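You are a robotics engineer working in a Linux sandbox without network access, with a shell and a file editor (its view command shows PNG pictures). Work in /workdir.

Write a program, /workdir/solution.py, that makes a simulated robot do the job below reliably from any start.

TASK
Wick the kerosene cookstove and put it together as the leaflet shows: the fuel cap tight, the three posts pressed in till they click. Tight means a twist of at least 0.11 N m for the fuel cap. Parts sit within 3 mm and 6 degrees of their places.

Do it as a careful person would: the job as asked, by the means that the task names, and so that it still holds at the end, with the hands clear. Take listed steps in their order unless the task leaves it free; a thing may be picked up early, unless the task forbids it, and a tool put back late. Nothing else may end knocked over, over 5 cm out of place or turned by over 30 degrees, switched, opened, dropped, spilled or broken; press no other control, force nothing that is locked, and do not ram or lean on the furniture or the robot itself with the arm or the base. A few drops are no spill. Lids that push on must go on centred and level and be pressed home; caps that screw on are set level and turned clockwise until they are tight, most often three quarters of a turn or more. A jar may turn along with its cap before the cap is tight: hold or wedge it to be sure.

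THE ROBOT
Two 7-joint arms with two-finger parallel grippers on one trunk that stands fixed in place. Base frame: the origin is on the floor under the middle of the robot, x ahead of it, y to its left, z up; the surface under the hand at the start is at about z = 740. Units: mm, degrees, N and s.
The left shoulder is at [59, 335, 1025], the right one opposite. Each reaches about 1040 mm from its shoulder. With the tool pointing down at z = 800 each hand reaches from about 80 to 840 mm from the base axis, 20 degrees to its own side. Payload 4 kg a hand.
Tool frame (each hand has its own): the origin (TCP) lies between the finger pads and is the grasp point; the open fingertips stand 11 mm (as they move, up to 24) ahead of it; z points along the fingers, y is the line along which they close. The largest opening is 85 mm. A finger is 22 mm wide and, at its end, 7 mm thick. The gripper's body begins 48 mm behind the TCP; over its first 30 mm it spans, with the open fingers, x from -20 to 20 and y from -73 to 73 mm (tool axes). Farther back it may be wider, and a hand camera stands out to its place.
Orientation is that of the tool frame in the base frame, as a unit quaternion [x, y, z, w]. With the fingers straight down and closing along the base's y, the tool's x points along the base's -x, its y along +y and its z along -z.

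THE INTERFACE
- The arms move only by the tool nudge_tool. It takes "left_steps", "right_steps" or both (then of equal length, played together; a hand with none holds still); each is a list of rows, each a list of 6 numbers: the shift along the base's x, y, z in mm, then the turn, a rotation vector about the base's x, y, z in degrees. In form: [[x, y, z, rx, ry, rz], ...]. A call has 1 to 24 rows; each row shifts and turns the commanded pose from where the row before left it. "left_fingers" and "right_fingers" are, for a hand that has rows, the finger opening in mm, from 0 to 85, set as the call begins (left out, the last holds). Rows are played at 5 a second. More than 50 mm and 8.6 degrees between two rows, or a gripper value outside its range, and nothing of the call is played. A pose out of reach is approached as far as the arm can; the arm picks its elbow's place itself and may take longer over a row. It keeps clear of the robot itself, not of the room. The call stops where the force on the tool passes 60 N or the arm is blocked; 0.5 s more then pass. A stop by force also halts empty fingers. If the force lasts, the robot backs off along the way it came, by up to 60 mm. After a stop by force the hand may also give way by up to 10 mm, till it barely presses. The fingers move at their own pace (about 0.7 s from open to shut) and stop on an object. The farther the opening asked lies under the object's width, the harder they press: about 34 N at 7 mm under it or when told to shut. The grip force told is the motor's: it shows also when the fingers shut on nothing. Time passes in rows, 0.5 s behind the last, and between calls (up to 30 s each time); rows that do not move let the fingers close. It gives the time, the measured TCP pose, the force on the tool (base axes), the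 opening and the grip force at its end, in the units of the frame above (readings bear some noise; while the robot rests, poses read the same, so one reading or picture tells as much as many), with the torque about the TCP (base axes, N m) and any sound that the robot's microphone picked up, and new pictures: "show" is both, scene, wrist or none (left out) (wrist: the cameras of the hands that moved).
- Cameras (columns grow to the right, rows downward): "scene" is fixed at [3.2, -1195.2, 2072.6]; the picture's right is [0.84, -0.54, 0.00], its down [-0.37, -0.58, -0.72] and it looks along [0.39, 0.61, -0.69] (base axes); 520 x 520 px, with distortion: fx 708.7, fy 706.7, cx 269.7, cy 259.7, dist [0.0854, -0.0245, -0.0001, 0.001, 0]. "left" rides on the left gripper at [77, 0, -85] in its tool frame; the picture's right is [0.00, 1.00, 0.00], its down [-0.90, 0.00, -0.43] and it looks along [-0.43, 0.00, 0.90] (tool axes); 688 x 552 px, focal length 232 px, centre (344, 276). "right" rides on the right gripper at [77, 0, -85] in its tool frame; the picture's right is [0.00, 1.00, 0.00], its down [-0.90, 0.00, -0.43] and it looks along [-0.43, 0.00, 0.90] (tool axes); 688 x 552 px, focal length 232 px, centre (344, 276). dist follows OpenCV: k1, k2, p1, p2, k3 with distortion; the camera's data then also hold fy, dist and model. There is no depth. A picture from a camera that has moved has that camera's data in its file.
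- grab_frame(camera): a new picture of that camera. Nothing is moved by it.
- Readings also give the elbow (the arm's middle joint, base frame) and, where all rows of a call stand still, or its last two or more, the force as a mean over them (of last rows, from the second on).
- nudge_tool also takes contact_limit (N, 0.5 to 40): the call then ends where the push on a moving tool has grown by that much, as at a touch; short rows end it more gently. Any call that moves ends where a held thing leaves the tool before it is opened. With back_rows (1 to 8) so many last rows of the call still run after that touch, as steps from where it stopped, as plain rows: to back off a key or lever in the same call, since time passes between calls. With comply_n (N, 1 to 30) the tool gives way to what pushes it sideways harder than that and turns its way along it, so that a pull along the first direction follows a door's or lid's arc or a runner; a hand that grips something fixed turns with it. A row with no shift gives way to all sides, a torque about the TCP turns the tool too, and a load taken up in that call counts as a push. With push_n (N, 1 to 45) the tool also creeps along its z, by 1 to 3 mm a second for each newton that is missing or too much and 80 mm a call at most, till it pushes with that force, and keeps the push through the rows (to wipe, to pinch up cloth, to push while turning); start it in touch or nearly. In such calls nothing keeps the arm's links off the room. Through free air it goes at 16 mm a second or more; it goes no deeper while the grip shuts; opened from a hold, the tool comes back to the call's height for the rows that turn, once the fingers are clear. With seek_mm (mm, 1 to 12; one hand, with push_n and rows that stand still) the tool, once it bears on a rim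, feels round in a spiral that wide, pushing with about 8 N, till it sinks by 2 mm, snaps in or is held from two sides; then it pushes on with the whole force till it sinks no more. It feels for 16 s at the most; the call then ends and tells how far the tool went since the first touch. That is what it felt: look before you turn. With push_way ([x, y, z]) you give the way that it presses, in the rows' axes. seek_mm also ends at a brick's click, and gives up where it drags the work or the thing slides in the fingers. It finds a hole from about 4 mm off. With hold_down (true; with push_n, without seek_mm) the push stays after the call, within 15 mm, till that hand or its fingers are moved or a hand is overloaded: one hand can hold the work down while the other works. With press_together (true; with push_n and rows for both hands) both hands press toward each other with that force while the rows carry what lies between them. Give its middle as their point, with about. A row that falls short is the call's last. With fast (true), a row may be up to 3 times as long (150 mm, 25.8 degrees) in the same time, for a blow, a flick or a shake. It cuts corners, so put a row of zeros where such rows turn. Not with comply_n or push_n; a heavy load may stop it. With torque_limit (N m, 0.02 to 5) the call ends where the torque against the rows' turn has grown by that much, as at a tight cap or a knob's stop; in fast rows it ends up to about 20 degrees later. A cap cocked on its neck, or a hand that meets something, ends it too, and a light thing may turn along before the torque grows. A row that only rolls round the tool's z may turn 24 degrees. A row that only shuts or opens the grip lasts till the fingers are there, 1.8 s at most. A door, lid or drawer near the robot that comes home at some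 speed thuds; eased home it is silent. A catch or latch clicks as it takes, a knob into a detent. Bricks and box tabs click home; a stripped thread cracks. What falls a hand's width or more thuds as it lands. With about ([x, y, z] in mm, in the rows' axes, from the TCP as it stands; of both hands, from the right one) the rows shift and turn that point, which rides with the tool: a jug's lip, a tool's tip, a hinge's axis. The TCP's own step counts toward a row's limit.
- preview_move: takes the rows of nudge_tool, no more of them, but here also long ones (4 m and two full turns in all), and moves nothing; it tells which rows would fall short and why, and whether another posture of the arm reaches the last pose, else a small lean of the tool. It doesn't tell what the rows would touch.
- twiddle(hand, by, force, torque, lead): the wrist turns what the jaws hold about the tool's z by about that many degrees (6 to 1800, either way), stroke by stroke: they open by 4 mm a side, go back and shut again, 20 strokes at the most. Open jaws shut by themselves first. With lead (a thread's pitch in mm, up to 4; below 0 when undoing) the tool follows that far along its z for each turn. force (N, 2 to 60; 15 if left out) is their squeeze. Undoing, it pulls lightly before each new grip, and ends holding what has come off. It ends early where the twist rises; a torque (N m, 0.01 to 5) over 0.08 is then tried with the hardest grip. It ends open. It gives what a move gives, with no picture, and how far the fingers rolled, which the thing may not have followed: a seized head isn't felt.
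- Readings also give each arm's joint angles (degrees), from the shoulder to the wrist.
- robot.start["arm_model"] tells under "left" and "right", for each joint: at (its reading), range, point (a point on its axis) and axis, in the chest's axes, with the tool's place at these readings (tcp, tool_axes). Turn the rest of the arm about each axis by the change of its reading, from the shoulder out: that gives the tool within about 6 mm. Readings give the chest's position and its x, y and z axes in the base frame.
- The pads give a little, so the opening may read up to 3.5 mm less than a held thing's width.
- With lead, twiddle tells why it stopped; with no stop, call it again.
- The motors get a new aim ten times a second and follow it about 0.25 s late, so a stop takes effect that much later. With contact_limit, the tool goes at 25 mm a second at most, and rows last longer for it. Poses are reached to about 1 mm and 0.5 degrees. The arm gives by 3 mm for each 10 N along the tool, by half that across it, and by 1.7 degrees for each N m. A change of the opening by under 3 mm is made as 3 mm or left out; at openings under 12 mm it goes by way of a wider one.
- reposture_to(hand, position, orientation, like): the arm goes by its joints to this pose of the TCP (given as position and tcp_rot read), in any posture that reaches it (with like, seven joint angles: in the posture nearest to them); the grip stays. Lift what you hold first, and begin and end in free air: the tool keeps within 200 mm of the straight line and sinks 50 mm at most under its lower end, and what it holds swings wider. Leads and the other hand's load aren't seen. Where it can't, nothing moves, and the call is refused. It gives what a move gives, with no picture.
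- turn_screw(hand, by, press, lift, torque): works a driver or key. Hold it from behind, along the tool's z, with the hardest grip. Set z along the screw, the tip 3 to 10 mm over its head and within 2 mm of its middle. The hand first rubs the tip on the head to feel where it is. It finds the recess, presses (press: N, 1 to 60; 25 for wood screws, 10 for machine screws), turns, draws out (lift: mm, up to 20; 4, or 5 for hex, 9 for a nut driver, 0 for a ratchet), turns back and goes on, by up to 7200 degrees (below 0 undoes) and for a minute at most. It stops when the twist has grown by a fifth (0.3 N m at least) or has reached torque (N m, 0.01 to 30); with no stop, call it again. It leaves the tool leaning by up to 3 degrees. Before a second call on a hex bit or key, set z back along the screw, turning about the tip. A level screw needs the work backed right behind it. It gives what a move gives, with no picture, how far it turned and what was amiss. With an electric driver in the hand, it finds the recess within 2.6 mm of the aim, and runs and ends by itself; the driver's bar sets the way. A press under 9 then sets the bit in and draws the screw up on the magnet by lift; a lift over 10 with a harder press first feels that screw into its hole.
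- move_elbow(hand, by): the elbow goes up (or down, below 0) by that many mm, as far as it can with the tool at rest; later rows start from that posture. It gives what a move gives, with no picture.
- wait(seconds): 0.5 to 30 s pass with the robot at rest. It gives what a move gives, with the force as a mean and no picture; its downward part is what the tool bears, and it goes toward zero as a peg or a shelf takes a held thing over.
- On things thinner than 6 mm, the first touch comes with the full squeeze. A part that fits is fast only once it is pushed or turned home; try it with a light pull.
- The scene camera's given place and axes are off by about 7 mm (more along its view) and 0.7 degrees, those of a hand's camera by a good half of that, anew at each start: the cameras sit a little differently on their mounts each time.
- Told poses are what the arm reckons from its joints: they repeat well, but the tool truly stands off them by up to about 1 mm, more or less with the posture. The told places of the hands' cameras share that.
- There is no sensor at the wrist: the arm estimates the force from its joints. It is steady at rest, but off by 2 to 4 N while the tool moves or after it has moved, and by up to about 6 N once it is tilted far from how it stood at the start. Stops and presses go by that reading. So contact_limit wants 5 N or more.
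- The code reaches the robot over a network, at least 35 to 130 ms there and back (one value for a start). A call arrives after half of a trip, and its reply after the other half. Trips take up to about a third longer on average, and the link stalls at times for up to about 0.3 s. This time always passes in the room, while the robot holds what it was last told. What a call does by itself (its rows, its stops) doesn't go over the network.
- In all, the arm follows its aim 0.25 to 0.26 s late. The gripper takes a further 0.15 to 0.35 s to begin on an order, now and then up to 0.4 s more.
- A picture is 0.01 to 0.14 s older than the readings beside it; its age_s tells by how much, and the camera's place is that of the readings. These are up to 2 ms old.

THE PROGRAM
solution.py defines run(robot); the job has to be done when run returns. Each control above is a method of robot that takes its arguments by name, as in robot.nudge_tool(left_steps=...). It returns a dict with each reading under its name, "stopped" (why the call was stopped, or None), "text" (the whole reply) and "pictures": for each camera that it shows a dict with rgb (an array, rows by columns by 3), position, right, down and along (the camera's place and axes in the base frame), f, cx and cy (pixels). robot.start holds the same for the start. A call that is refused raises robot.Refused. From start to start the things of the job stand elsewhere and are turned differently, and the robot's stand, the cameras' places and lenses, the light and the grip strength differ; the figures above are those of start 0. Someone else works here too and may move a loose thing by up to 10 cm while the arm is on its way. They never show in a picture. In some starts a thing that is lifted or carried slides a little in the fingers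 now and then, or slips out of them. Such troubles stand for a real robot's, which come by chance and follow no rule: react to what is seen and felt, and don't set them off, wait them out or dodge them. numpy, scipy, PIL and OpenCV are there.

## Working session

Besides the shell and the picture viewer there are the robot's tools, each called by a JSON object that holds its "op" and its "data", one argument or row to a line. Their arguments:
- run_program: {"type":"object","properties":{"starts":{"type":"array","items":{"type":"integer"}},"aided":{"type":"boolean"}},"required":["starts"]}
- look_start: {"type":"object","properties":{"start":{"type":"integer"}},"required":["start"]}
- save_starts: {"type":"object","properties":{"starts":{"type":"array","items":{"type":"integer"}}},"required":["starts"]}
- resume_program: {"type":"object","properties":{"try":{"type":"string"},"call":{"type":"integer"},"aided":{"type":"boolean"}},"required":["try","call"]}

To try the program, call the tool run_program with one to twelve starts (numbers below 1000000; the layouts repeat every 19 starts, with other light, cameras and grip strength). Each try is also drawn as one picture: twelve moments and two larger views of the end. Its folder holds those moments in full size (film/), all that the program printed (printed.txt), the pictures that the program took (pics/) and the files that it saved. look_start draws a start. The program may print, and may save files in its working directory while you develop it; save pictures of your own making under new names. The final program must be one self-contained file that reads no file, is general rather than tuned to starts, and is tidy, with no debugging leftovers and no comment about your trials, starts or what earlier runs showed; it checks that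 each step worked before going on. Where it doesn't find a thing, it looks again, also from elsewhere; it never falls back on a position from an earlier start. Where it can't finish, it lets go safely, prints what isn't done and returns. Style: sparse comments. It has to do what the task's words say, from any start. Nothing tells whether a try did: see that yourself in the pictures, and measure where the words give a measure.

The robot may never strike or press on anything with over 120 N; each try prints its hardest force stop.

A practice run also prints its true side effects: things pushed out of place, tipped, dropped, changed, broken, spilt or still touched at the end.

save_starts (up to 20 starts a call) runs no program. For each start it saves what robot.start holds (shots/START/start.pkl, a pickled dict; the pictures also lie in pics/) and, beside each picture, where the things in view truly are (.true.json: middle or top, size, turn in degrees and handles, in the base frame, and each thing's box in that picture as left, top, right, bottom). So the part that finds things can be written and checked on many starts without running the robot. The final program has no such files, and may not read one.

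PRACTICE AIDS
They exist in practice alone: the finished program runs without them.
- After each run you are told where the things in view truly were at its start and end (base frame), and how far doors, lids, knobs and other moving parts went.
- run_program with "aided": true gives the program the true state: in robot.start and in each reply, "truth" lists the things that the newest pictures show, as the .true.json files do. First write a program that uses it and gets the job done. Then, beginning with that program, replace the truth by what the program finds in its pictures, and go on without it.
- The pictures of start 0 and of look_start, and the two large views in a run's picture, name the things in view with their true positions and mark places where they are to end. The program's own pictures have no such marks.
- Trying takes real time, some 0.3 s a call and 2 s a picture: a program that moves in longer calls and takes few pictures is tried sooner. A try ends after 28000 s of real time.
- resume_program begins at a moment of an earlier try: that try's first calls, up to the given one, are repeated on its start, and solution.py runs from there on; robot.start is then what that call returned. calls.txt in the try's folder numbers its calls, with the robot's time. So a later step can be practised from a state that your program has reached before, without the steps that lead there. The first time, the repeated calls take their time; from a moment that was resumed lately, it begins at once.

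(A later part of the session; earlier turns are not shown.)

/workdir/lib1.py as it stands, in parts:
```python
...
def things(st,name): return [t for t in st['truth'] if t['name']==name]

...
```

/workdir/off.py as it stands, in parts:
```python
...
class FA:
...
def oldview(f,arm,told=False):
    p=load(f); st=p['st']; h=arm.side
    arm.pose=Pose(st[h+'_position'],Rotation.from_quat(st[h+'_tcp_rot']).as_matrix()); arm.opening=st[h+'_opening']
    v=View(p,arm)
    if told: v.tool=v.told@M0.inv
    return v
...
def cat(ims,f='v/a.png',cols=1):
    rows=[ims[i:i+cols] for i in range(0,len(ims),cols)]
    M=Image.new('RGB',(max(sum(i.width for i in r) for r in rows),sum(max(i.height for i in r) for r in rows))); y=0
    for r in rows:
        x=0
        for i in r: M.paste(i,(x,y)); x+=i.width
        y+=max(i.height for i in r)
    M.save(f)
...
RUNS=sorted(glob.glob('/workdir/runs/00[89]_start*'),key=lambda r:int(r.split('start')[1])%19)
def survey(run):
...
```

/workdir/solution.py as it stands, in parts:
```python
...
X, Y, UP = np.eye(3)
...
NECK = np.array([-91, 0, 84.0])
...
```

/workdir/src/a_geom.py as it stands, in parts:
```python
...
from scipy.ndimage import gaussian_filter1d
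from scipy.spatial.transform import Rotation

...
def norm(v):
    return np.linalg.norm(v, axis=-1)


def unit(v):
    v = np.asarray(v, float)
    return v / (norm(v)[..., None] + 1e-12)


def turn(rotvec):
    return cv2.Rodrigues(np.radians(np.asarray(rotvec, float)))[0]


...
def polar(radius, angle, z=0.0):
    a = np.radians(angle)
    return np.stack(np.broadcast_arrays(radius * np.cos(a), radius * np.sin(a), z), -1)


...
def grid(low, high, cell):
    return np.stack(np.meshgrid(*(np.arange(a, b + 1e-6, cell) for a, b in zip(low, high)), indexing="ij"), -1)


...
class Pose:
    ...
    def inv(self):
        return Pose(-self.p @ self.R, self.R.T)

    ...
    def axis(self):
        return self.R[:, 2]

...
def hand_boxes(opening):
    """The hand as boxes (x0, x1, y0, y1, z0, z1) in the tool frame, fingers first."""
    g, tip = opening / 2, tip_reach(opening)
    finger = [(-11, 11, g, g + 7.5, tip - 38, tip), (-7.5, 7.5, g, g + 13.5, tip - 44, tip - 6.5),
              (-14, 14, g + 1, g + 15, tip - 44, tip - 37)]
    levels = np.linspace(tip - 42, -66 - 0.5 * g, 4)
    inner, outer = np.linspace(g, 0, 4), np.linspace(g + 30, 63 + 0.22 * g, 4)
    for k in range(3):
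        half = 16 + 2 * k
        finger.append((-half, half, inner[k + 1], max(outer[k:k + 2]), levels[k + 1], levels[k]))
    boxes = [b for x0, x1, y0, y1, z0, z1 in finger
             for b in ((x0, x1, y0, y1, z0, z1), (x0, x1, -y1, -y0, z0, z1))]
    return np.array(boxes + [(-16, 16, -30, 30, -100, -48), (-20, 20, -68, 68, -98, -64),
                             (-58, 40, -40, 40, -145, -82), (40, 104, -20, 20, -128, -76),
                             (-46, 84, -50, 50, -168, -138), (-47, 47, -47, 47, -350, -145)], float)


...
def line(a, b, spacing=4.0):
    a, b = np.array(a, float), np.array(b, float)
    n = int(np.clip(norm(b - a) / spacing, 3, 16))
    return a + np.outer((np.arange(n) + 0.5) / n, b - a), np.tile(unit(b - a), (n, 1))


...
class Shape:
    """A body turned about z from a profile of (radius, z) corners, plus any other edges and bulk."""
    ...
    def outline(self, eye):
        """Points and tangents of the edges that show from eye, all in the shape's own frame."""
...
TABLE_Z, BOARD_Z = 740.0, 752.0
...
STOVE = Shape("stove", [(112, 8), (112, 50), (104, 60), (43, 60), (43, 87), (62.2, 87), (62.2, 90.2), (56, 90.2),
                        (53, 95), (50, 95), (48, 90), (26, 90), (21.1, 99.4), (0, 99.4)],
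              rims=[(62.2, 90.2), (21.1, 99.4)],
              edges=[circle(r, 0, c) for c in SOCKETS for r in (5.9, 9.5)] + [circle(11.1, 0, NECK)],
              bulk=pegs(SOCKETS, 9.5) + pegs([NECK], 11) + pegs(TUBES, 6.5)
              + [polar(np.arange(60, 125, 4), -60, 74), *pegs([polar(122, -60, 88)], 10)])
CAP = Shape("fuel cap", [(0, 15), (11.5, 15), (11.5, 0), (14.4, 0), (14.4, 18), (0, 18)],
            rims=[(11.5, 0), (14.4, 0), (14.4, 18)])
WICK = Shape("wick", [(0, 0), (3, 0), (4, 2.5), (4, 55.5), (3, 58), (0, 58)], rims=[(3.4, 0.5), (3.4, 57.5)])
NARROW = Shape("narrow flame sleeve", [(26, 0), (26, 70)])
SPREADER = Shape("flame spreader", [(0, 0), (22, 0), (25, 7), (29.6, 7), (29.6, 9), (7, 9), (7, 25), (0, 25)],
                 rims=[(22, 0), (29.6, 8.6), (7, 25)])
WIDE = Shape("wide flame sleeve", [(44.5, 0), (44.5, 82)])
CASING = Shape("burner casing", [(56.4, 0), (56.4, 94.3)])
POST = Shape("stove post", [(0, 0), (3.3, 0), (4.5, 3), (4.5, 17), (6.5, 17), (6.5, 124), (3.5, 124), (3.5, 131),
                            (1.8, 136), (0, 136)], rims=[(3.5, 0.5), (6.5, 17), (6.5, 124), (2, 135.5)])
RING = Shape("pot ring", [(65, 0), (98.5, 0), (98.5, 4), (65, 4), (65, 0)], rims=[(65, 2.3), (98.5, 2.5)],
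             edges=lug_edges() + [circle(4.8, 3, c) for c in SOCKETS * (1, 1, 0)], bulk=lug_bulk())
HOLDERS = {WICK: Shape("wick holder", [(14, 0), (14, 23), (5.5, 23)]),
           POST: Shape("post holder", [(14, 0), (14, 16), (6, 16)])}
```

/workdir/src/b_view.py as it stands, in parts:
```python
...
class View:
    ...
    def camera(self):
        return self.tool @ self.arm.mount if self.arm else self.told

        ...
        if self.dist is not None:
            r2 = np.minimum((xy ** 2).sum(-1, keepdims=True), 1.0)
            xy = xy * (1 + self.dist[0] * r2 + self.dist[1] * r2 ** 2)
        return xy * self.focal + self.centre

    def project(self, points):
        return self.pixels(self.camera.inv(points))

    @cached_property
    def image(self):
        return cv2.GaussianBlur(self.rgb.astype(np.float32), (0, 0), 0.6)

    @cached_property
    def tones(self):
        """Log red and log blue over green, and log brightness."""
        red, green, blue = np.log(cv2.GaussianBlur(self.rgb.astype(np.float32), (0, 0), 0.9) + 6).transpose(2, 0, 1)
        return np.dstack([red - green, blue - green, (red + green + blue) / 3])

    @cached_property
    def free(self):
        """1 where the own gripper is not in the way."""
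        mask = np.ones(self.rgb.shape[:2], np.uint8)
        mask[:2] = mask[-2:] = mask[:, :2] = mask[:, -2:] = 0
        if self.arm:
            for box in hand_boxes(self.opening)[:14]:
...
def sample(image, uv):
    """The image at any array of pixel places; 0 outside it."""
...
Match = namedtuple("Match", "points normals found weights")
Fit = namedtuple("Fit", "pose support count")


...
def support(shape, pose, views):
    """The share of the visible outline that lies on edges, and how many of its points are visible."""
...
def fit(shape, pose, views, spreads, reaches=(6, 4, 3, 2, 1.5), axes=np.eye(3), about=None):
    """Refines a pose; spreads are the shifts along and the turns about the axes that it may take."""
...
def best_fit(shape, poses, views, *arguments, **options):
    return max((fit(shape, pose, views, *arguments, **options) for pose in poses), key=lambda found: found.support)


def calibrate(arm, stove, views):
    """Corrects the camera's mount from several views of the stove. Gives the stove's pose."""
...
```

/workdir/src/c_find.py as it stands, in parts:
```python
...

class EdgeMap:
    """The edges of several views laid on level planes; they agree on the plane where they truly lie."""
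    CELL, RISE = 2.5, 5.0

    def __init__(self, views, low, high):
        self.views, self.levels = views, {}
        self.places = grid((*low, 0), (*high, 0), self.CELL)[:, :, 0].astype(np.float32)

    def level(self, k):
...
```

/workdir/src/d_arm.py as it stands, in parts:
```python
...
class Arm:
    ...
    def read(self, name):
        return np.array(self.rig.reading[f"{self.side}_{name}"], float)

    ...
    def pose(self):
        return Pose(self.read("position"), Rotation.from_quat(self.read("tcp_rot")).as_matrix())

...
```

View /workdir/v/a.png

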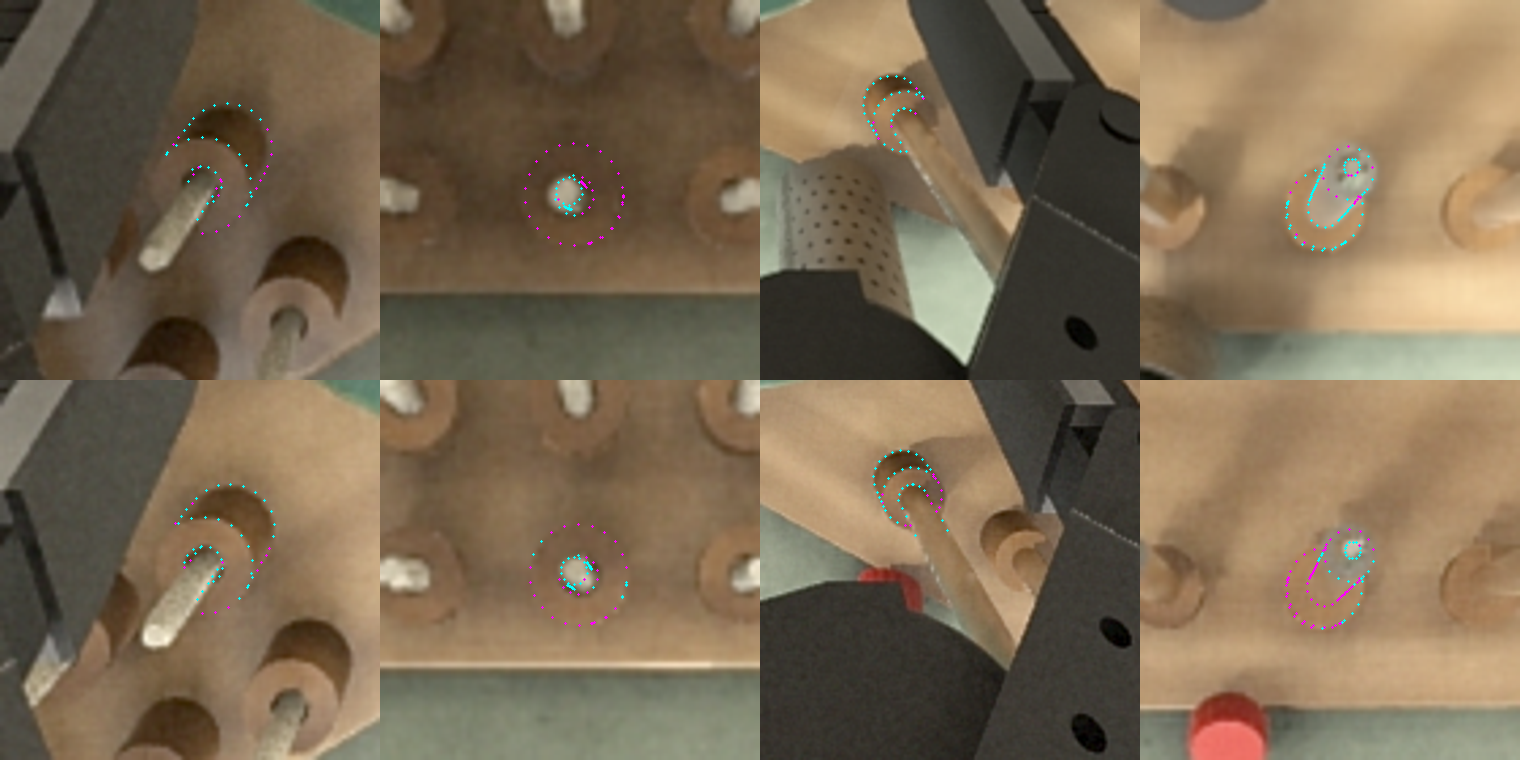

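```bash
cd /workdir; python - <<'E'
from off import *
a=FA('right'); V=[oldview(f'runs/005_start9/r{k}.pkl',a) for k in (0,1,2,3,4,5)]
calibrate(a,Pose((625,-10,752)),V); ims=[]
for k in range(6):
    v=oldview(f'runs/005_start9/g{k}.pkl',a); print(v.opening,end=' ')
    rgb=(255*(v.rgb/255.)**.6).astype(np.uint8); S=2; box=(204,270,484,480)
    im=np.array(Image.fromarray(rgb).crop(box).resize((280*S,210*S),Image.BICUBIC))
    m=cv2.resize(v.free[box[1]:box[3],box[0]:box[2]],None,fx=S,fy=S,interpolation=cv2.INTER_NEAREST).astype(np.uint8)
    im[cv2.morphologyEx(m,cv2.MORPH_GRADIENT,np.ones((2,2),np.uint8))>0]=(255,0,255); ims.append(Image.fromarray(im))
cat(ims,cols=3)
E
```

```text
85.1 85.1 85.1 85.1 85.1 85.1 
```

View /workdir/v/a.png

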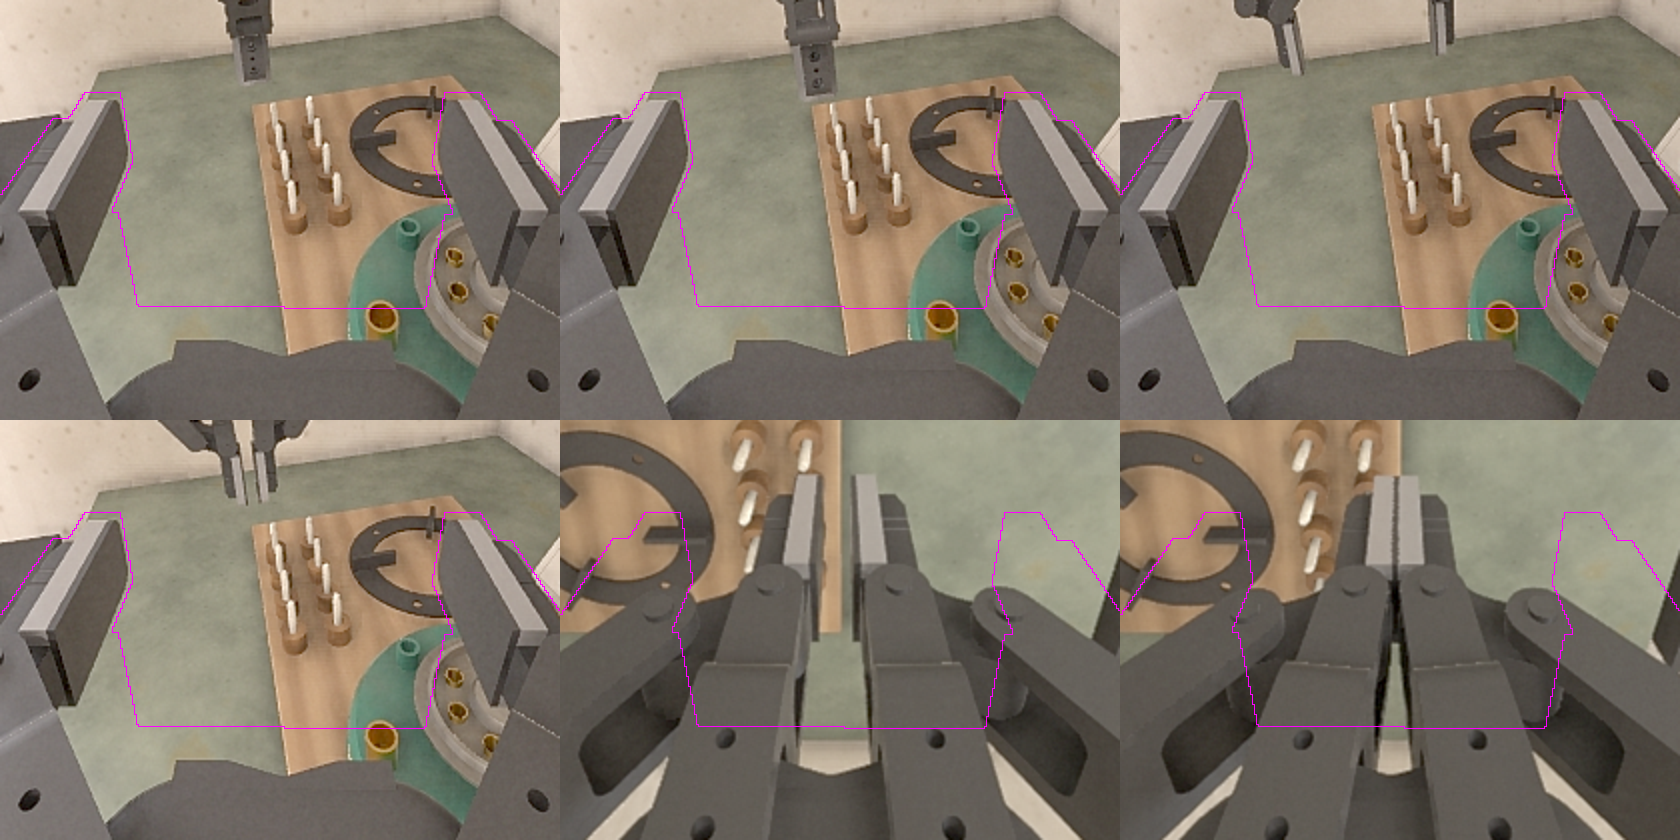

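```bash
cd /workdir; python - <<'E'
from off import *
for r in RUNS:
    V,S,th=survey(r); cap=[t for t in th if 'cap' in t['name']][0]
    def m(p,ks,ch=0,img=None):
        o=[]
        for k in ks:
            uv=V[k].project(np.array([p],float))
            if sample(V[k].free,uv)[0]>.9: o.append(sample(V[k].tones[...,ch].copy() if img is None else img(V[k]),uv)[0])
        return f'{min(o):.2f}..{max(o):.2f}' if o else '-'
    R=(15,16,17,18); L=(6,7,8,9)
    top=lambda v: cv2.morphologyEx(v.tones[...,2].copy(),cv2.MORPH_TOPHAT,np.ones((13,13),np.uint8))
    print(r[-2:],'cap',m(cap['centre'],R),'wood',m(S((0,-140,0)),R),'holder',m(S((-68,165,12)),L),'brass',m(S(NECK-UP*5),R+L),'wickpale',m(S((-80,261,45)),L,img=top),'wickred',m(S((-80,261,45)),L),'posttip',m(S((-110,-220,128)),R,img=top))
E
```

```text
19 cap 1.02..1.19 wood 0.15..0.23 holder 0.29..0.38 brass 0.21..0.65 wickpale 0.67..1.14 wickred 0.10..0.13 posttip 0.00..0.36
20 cap 0.36..1.17 wood 0.28..0.29 holder 0.32..0.40 brass 0.18..0.76 wickpale 0.65..1.13 wickred 0.10..0.14 posttip 0.00..0.37
21 cap 0.27..1.15 wood 0.29..0.31 holder 0.25..0.38 brass 0.25..0.70 wickpale 0.70..0.91 wickred 0.10..0.14 posttip 0.00..0.23
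22 cap 0.61..1.35 wood 0.28..0.29 holder 0.29..0.37 brass 0.28..0.70 wickpale 0.38..1.04 wickred 0.09..0.14 posttip 0.00..0.34
23 cap 1.06..1.22 wood 0.17..0.28 holder 0.28..0.31 brass 0.19..0.64 wickpale 0.53..1.03 wickred 0.05..0.09 posttip 0.00..0.58
t5 cap 1.07..1.19 wood 0.24..0.27 holder 0.32..0.36 brass 0.30..0.68 wickpale 0.80..1.12 wickred 0.04..0.11 posttip 0.02..0.24
26 cap 0.50..1.06 wood 0.24..0.27 holder 0.29..0.36 brass 0.26..0.84 wickpale 0.55..0.98 wickred 0.06..0.09 posttip 0.00..0.32
27 cap 0.97..1.14 wood 0.15..0.17 holder 0.27..0.32 brass 0.14..0.58 wickpale 0.58..0.98 wickred 0.03..0.07 posttip 0.02..0.16
31 cap 0.56..1.23 wood 0.27..0.29 holder 0.30..0.39 brass 0.20..0.67 wickpale 0.58..0.90 wickred 0.09..0.11 posttip 0.00..0.35
32 cap 1.03..1.15 wood 0.24..0.26 holder 0.25..0.36 brass 0.47..0.69 wickpale 0.53..0.95 wickred 0.07..0.12 posttip 0.00..0.37
33 cap 1.07..1.24 wood 0.29..0.30 holder 0.21..0.37 brass 0.23..0.84 wickpale 0.58..0.97 wickred 0.10..0.13 posttip 0.15..0.59
34 cap 0.97..1.09 wood 0.28..0.34 holder 0.27..0.35 brass 0.25..0.76 wickpale 0.49..0.93 wickred 0.07..0.11 posttip 0.03..0.41
36 cap 1.05..1.24 wood 0.27..0.27 holder 0.15..0.34 brass 0.40..0.68 wickpale 0.73..0.92 wickred 0.06..0.10 posttip 0.00..0.31
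18 cap 0.89..0.99 wood 0.20..0.28 holder 0.29..0.45 brass 0.25..0.71 wickpale 0.54..0.98 wickred 0.10..0.18 posttip 0.03..0.53
```

```bash
cd /workdir; python - <<'E'
s=open('src/a_geom.py').read()
s=s.replace('inner, outer = np.linspace(g, 0, 4), np.linspace(g + 30, 63 + 0.22 * g, 4)','inner, outer = np.array([0.85, 0.5, 0.15]) * g, np.linspace(g + 30, 63 + 0.22 * g, 4)').replace('inner[k + 1], max(outer','inner[k], max(outer')
s=s.replace('''(-16, 16, -30, 30, -100, -48)''','''(-16, 16, -30, 30, -100, -50)''')
s+='''BOARD_HALF, BOARD_AHEAD = np.array([160, 400.0]), 15.0
BOARD_CORNERS = np.c_[BOARD_HALF * [(1, 1), (-1, 1), (-1, -1), (1, -1), (1, 1)], np.zeros(5)]
# The board's bulk takes in the leaflet that leans behind it and the walls beside and behind it.
BOARD = Shape("board", [(1, 0)], edges=[line(a, b) for a, b in zip(BOARD_CORNERS, BOARD_CORNERS[1:])], rims=[],
              bulk=[np.linspace(a, b, 260) for a, b in zip(BOARD_CORNERS, BOARD_CORNERS[1:])]
              + [np.linspace((168, y, -12), (285, y, 260), 30) for y in np.linspace(-212, 212, 44)]
              + [grid(low, high, 25).reshape(-1, 3) for low, high in (((-600, 605, 0), (355, 605, 750)),
                                                                      ((355, -700, 0), (355, 605, 500)))])
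STANDS = {WICK: Shape("wick in its holder", [(14, 0), (14, 23), (4, 23), (4, 56), (0, 58)],
                      rims=[(14, 0), (14, 23), (3.6, 57.5)]),
          POST: Shape("post in its holder", [(14, 0), (14, 16), (6.5, 16), (6.5, 124), (3.5, 124), (3.5, 133), (0, 136)],
                      rims=[(14, 0), (14, 16), (6.5, 124), (3, 134)])}
'''
open('src/a_geom.py','w').write(s)

s=open('src/b_view.py').read()
s=s.replace('''    @cached_property
    def free(self):''','''    @cached_property
    def marks(self):
        """How red each pixel is, and how much paler than its surroundings, from 0 to 1."""
        red, blue, light = self.tones.transpose(2, 0, 1)
        pale = cv2.morphologyEx(light.copy(), cv2.MORPH_TOPHAT, np.ones((15, 15), np.uint8))
        return np.clip(np.dstack([(red + 0.7 * np.minimum(blue, 0) - 0.35) / 0.35, (pale - 0.15) / 0.35]), 0, 1)

    @cached_property
    def free(self):''')
s=s.replace('''Fit = namedtuple("Fit", "pose support count")
''','''

class Fit(namedtuple("Fit", "pose support count")):
    @property
    def evidence(self):
        """Edges found count for the pose, edges missed against it."""
        return (self.support - 0.3) * self.count
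''')
s=s.replace("key=lambda found: found.support)","key=lambda found: found.evidence)")
open('src/b_view.py','w').write(s)

s=open('src/c_find.py').read()
s=s[:s.index('class EdgeMap')]+'''# The tilts at which a part may come to rest, the mark that its colour leaves, and the least support it must have.
RESTS = {CAP: (0, 30, 90, 150, 180), WICK: (90,), NARROW: (0, 16, 90), SPREADER: (0, 25, 150), WIDE: (0, 12, 90),
         CASING: (0, 10, 90), POST: (90,), RING: (0, 180), STANDS[WICK]: (0,), STANDS[POST]: (0,)}
MARKS = {CAP: (0, polar(10, np.arange(0, 360, 45), 9)), WICK: (1, np.outer(np.arange(5, 56, 7), UP)),
         STANDS[WICK]: (1, np.outer(np.arange(33, 56, 5), UP))}


class EdgeMap:
    """The edges and marks of several views laid on level planes; they agree on the plane where they truly lie."""
    CELL, RISE = 2.5, 5.0

    def __init__(self, views, low, high):
        self.views, self.levels = views, {}
        self.places = grid((*low, 0), (*high, 0), self.CELL)[:, :, 0].astype(np.float32)

    def level(self, k):
        """The cosine and sine of twice each cell's edge angle, scaled by the edge's strength, and the marks."""
        if k not in self.levels:
            z, size = k * self.RISE, self.places.shape[1::-1]
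            total, weights = 0, 0.02
            for view in self.views:
                to_camera = view.camera.inv
                plane = np.c_[to_camera.R[:, 1::-1] * self.CELL, to_camera(self.places[0, 0] + UP * z)]
                warp = np.vstack([plane[:2] * view.focal[:, None] + np.outer(view.centre, plane[2]), plane[2]])
                tones, marks, free = (cv2.warpPerspective(image, warp, size, flags=cv2.WARP_INVERSE_MAP + 1)
                                      for image in (view.tones, view.marks, view.free))
                gx, gy = (cv2.Sobel(tones, -1, *order, ksize=1) for order in ((0, 1), (1, 0)))
                xx, yy, xy = (cv2.transform(a * b, np.ones((1, 3))) for a, b in ((gx, gx), (gy, gy), (gx, gy)))
                ray = self.places + np.float32(UP * z - view.camera.p)
                steep = ray[..., 2] ** 2 / np.einsum("ijk,ijk->ij", ray, ray)
                weight = cv2.erode(free, None) * steep ** 2 * (ray @ np.float32(view.camera.axis) > 0)
                energy = xx + yy + 0.02
                total = total + weight * np.array([(xx - yy) / energy, 2 * xy / energy, *marks.transpose(2, 0, 1)])
                weights = weights + weight
            self.levels[k] = [cv2.GaussianBlur(layer, (0, 0), 0.7) for layer in total / weights]
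        return self.levels[k]

    def gather(self, points, mixes):
        """For each cell, the sum over the points shifted there of the layers, mixed as each point asks."""
        total = np.zeros(self.places.shape[:2], np.float32)
        rows, columns = total.shape
        for (i, j, k), mix in zip(np.rint(points / (self.CELL, self.CELL, self.RISE)).astype(int), mixes.tolist()):
            source = np.s_[max(i, 0):rows + min(i, 0), max(j, 0):columns + min(j, 0)]
            target = np.s_[max(-i, 0):rows - max(i, 0), max(-j, 0):columns - max(j, 0)]
            for share, layer in zip(mix, self.level(k)):
                if share:
                    total[target] += share * layer[source]
        return total

    def score(self, shape, rest):
        """How well the shape fits at each cell; rest is its pose over the origin."""
        points, tangents = shape.outline(rest.inv(UP * 5000))
        every = np.linspace(0, len(points) - 1, min(len(points), 70)).astype(int)
        tx, ty, _ = (tangents[every] @ rest.R.T).T
        score = self.gather(rest(points[every]), np.c_[ty * ty - tx * tx, -2 * tx * ty] / (tx @ tx + ty @ ty + 4))
        if shape in MARKS:
            layer, points = MARKS[shape]
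            score = (score + self.gather(rest(points), np.tile(np.eye(4)[2 + layer], (len(points), 1)) / len(points))) / 2
        return score

    def peaks(self, shape, rests, allowed, count):
        """For each of the likeliest places of the shape, its likeliest poses there."""
        scores = np.array([self.score(shape, rest) for rest in rests])
        best = np.where(allowed, scores.max(0), -1)
        for _ in range(count):
            near = norm(self.places - self.places[np.unravel_index(np.argmax(best), best.shape)]) < 16
            local, places = scores[:, near], self.places[near]
            order = sorted(np.argsort(-local.max(1)), key=lambda k: rests[k].tilt % 180 > 1)
            yield [rests[k] + places[np.argmax(local[k])] for k in order[:12] if local[k].max() > 0.6 * local.max()]
            best[near] = -1


def resting(shape, floors):
    """The poses in which the shape may rest, with its middle over the origin."""
    turns = []
    for tilt in RESTS[shape]:
        if tilt % 180:
            step = 40 if tilt != 90 else 8 if shape in HOLDERS else 15
            turns += [turn(polar(tilt, a)) for a in range(0, 180 if tilt == 90 and shape in REVERSIBLE else 360, step)]
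        else:
            turns += [turn(X * tilt) @ turn(UP * a) for a in range(0, 120 if shape is RING else 1, 10)]
    return [Pose(-(R @ shape.middle) * (1, 1, 0) + UP * (floor - (shape.skin @ R[2]).min()), R)
            for R in turns for floor in (floors if abs(R[2, 2]) % 1 < 1e-6 or R[2, 2] < 0 else floors[:1])]


def is_level(pose):
    return abs(pose.axis[2]) > 0.99999


def refit(shape, pose, views, reaches=(4, 3, 2, 1.5, 1.5)):
    """Refines a resting pose: a level one stays level and keeps its height."""
    yaw = 6 if shape is RING else 0
    if is_level(pose):
        return fit(shape, pose, views, (5, 5, 0, 0, 0, yaw), reaches)
    hinge = unit(np.cross(UP, pose.axis))
    axes = np.c_[hinge, np.cross(pose.axis, hinge), pose.axis]
    return fit(shape, pose, views, (5, 3, 4, 8, 8, yaw), reaches, axes)


def colour_fits(shape, pose, views):
    if shape not in MARKS:
        return True
    layer, points = MARKS[shape]
    return np.mean([sample(view.marks, view.project(pose(points)))[:, layer].mean() for view in views]) > 0.3


def nearest(views, point, count=4):
    """The views that show the point from closest by."""
    def distance(view):
        return norm(view.camera.p - point) / max(sample(view.free, view.project(point[None]))[0], 0.01)

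    return sorted(views, key=distance)[:count]
'''
s=s.replace('# The tilts at which a part may come to rest, the mark that its colour leaves, and the least support it must have.','# The tilts at which a part may come to rest, and the points at which its colour leaves a mark.')
open('src/c_find.py','w').write(s)
s=open('src/a_geom.py').read()
s=s.replace('HOLDERS = {','REVERSIBLE = (WICK, NARROW, WIDE, CASING)\nHOLDERS = {')
open('src/a_geom.py','w').write(s)
E
cat > src/e_bench.py <<'E'


# ---------------------------------------------------------------- what is where

class Thing:
    def __init__(self, shape, pose, views=()):
        self.shape, self.pose, self.views, self.fitted = shape, pose, list(views), False

    @property
    def middle(self):
        return self.pose(self.shape.middle)

    @property
    def points(self):
        return self.pose(self.shape.skin)


class Bench:
    """The stove, the board and all parts that have been found. A part that is lost or held has no place here."""

    def __init__(self, stove, views):
        self.stove = Thing(STOVE, stove)
        self.board = Thing(BOARD, fit(BOARD, Pose(stove(X * BOARD_AHEAD)), views, (5, 5, 0, 0, 0, 1)).pose)
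        self.things = [self.stove]

    def all(self, shape, fitted=False):
        return [thing for thing in self.things if thing.shape is shape and thing.fitted == fitted]

    def floor(self, points):
        on_board = (np.abs(self.board.pose.inv(points)[..., :2]) < BOARD_HALF).all(-1)
        return np.where(on_board, BOARD_Z, TABLE_Z)

    def cloud(self, but=None):
        return np.concatenate([thing.points for thing in self.things + [self.board] if thing is not but])

    def screens(self, point):
        return [(thing.shape, thing.pose) for thing in self.things if norm((thing.middle - point)[:2]) < 170]

    def room(self, places):
        """How far each place lies, in plan, from every thing and from the leaflet and walls."""
        points = self.cloud()
        return cKDTree(points[np.abs(points[:, 2] - BOARD_Z) > 0.01, :2]).query(places[..., :2])[0]

    def rests_freely(self, shape, pose):
        """Whether the pose stands on the floor, outside all known things."""
        points = pose(shape.skin)
        gap = np.percentile(points[:, 2] - self.floor(points), 1)
        others = cKDTree(np.concatenate([thing.points for thing in self.things]))
        return -4 < gap < 7 and np.mean(others.query(points[::3])[0] < 4) < 0.08

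    def search(self, shape, count, edges):
        """Adds up to count things of this shape that show in the edge map."""
        floors = (BOARD_Z,) if shape in STANDS.values() else (TABLE_Z, BOARD_Z)
        allowed = np.kron(self.room(edges.places[::2, ::2]) > 8, np.ones((2, 2), bool))
        allowed = allowed[:edges.places.shape[0], :edges.places.shape[1]]
        found = []
        for poses in edges.peaks(shape, resting(shape, floors), allowed, 2 * count + 2):
            views = nearest(edges.views, poses[0](shape.middle))
            for view in views:
                view.screens = self.screens(poses[0].p)
            fits = [f for f in (refit(shape, pose, views) for pose in poses) if self.rests_freely(shape, f.pose)]
            best = max(fits, key=lambda f: f.evidence + 0.04 * f.count * is_level(f.pose), default=None)
            if best and colour_fits(shape, best.pose, views):
                found.append((best, views))
        found.sort(key=lambda pair: -pair[0].support)
        self.note = [round(f.support, 2) for f, _ in found]
        added = []
        for best, views in found:
            if len(added) < count and best.support > 0.36 and self.rests_freely(shape, best.pose):
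                added.append(Thing(shape, best.pose, views))
                self.things.append(added[-1])
        return added

    def search_stands(self, rod, count, edges):
        for stand in self.search(STANDS[rod], count, edges):
            stand.shape = rod
            self.things.append(Thing(HOLDERS[rod], stand.pose))
E
sed -i 's/^from scipy.spatial.transform/from scipy.spatial import cKDTree\nfrom scipy.spatial.transform/' src/a_geom.py
cat > t6.py <<'E'
from off import *
import sys
NAMES={'burner casing':CASING,'pot ring':RING,'wide flame sleeve':WIDE,'narrow flame sleeve':NARROW,'flame spreader':SPREADER,'fuel cap':CAP}
for run in RUNS[int(sys.argv[1])::2]:
    V,S,th=survey(run); W=[V[k] for k in (1,6,7,8,9,10,15,16,17,18)]; t=time.time()
    B=Bench(S,W); E=EdgeMap(W,S.p[:2]+(-330,-600),S.p[:2]+(300,560)); out=[f'b{(B.board.pose.p-S.p)[:2].round(1)} {support(BOARD,B.board.pose,W)[0]:.2f}']
    for n,sh in NAMES.items():
        x=[x for x in th if x['name']==n][0]; f=B.search(sh,1,E)
        if not f: out.append(f'{n} MISSING {B.note}'); continue
        d=f[0].middle-x['centre']; out.append(f"{n[:3]} {x['tilt']}/{f[0].pose.tilt:.0f} d{norm(d[:2]):.1f},{d[2]:.1f} {B.note[0]}/{max(B.note[1:],default=0)}")
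    for sh,n,true in ((WICK,8,[S((-128+48*i,165+48*k,0)) for i in (0,1) for k in range(4)]),(POST,3,[S((-110,-160-60*k,0)) for k in range(3)])):
        B.search_stands(sh,n,E); d=np.array([norm(np.array(true)-f.pose.p).min() for f in B.all(sh)])
        out.append(f"{len(d)} d{d.max():.1f} {B.note[len(d)-1]}/{max(B.note[len(d):],default=0)}")
    print(run[-2:],round(time.time()-t),'|'.join(out))
E
export OMP_NUM_THREADS=1; python t6.py 0 > /tmp/a 2>&1 & python t6.py 1 >/tmp/b 2>&1; wait; cat /tmp/a /tmp/b
```

```text
Traceback (most recent call last):
  File "/workdir/t6.py", line 8, in <module>
    x=[x for x in th if x['name']==n][0]; f=B.search(sh,1,E)
                                            ~~~~~~~~^^^^^^^^
  File "/workdir/src/e_bench.py", line 58, in search
    views = nearest(edges.views, poses[0](shape.middle))
                                 ~~~~~^^^
IndexError: list index out of range
20 9 b[13.4 -1.6] 0.31|bur 0/0 d1.1,1.1 0.58/0.54|pot 0/0 d0.7,0.0 0.56/0.11|wid 0/0 d1.5,0.0 0.51/0|nar 0/0 d0.7,0.0 0.56/0.27|fla 0/0 d1.8,0.5 0.7/0.7|fue 32/34 d0.6,1.0 0.73/0.73|8 d2.0 0.52/0.25|3 d0.9 0.41/0.2
22 8 b[7.4 0.2] 0.47|bur 0/0 d0.6,0.1 0.64/0.64|pot 0/0 d0.9,0.0 0.66/0.15|wid 0/0 d1.1,0.0 0.58/0|nar 0/0 d0.1,0.0 0.64/0.26|fla 0/0 d0.3,-0.7 0.7/0.69|fue 180/180 d1.8,0.0 0.56/0.56|8 d1.2 0.52/0.21|3 d1.0 0.45/0.19
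t5 8 b[14.6 -1. ] 0.40|bur 0/0 d0.7,0.1 0.73/0.73|pot 0/0 d2.0,0.0 0.7/0.14|wid 0/0 d1.0,0.0 0.64/0|nar 90/91 d1.0,0.2 0.62/0.27|fla 27/27 d0.8,1.0 0.66/0.66|fue 0/0 d0.9,0.0 0.74/0.74|8 d1.7 0.54/0.28|3 d0.8 0.48/0.16
27 7 b[16.6 -1.1] 0.37|bur 0/0 d0.6,0.1 0.66/0.66|pot 0/0 d1.1,0.0 0.68/0.14|wid 0/0 d1.2,0.0 0.64/0.24|nar 19/20 d0.2,-0.0 0.65/0.35|fla 0/0 d0.7,1.2 0.62/0.62|fue 0/0 d1.1,0.0 0.75/0.75|8 d1.2 0.59/0.23|3 d1.3 0.47/0.2
32 8 b[13. -0.] 0.32|bur 0/0 d0.5,0.1 0.63/0.63|pot 0/0 d0.5,0.0 0.6/0.14|wid 0/0 d1.1,0.0 0.55/0|nar 90/92 d1.9,0.0 0.57/0.21|fla 0/0 d0.3,0.5 0.67/0.67|fue 0/0 d1.0,0.0 0.69/0.69|8 d0.8 0.56/0.56|3 d0.4 0.39/0.12
34 8 b[16.8 -0.4] 0.40|bur 0/0 d0.4,0.1 0.61/0.61|pot 0/0 d0.8,0.0 0.69/0.17|wid 12/12 d0.5,-0.3 0.58/0|nar 0/0 d0.3,0.0 0.56/0.38|flame spreader MISSING [np.float64(0.25), np.float64(0.22), np.float64(0.21), np.float64(0.2)]|fue 0/0 d0.6,0.0 0.66/0.66|8 d1.0 0.57/0.23|3 d0.4 0.44/0.21
18 9 b[ 5.7 -0.5] 0.55|bur 0/0 d0.8,1.7 0.67/0.66|pot 0/0 d0.6,0.0 0.45/0.11|wid 9/10 d2.4,1.7 0.6/0|nar 0/0 d0.4,0.0 0.6/0.19|fla 0/0 d0.5,0.7 0.75/0.75|fue 0/0 d0.9,0.0 0.63/0.63|8 d2.2 0.38/0.2|3 d0.8 0.46/0.17
```

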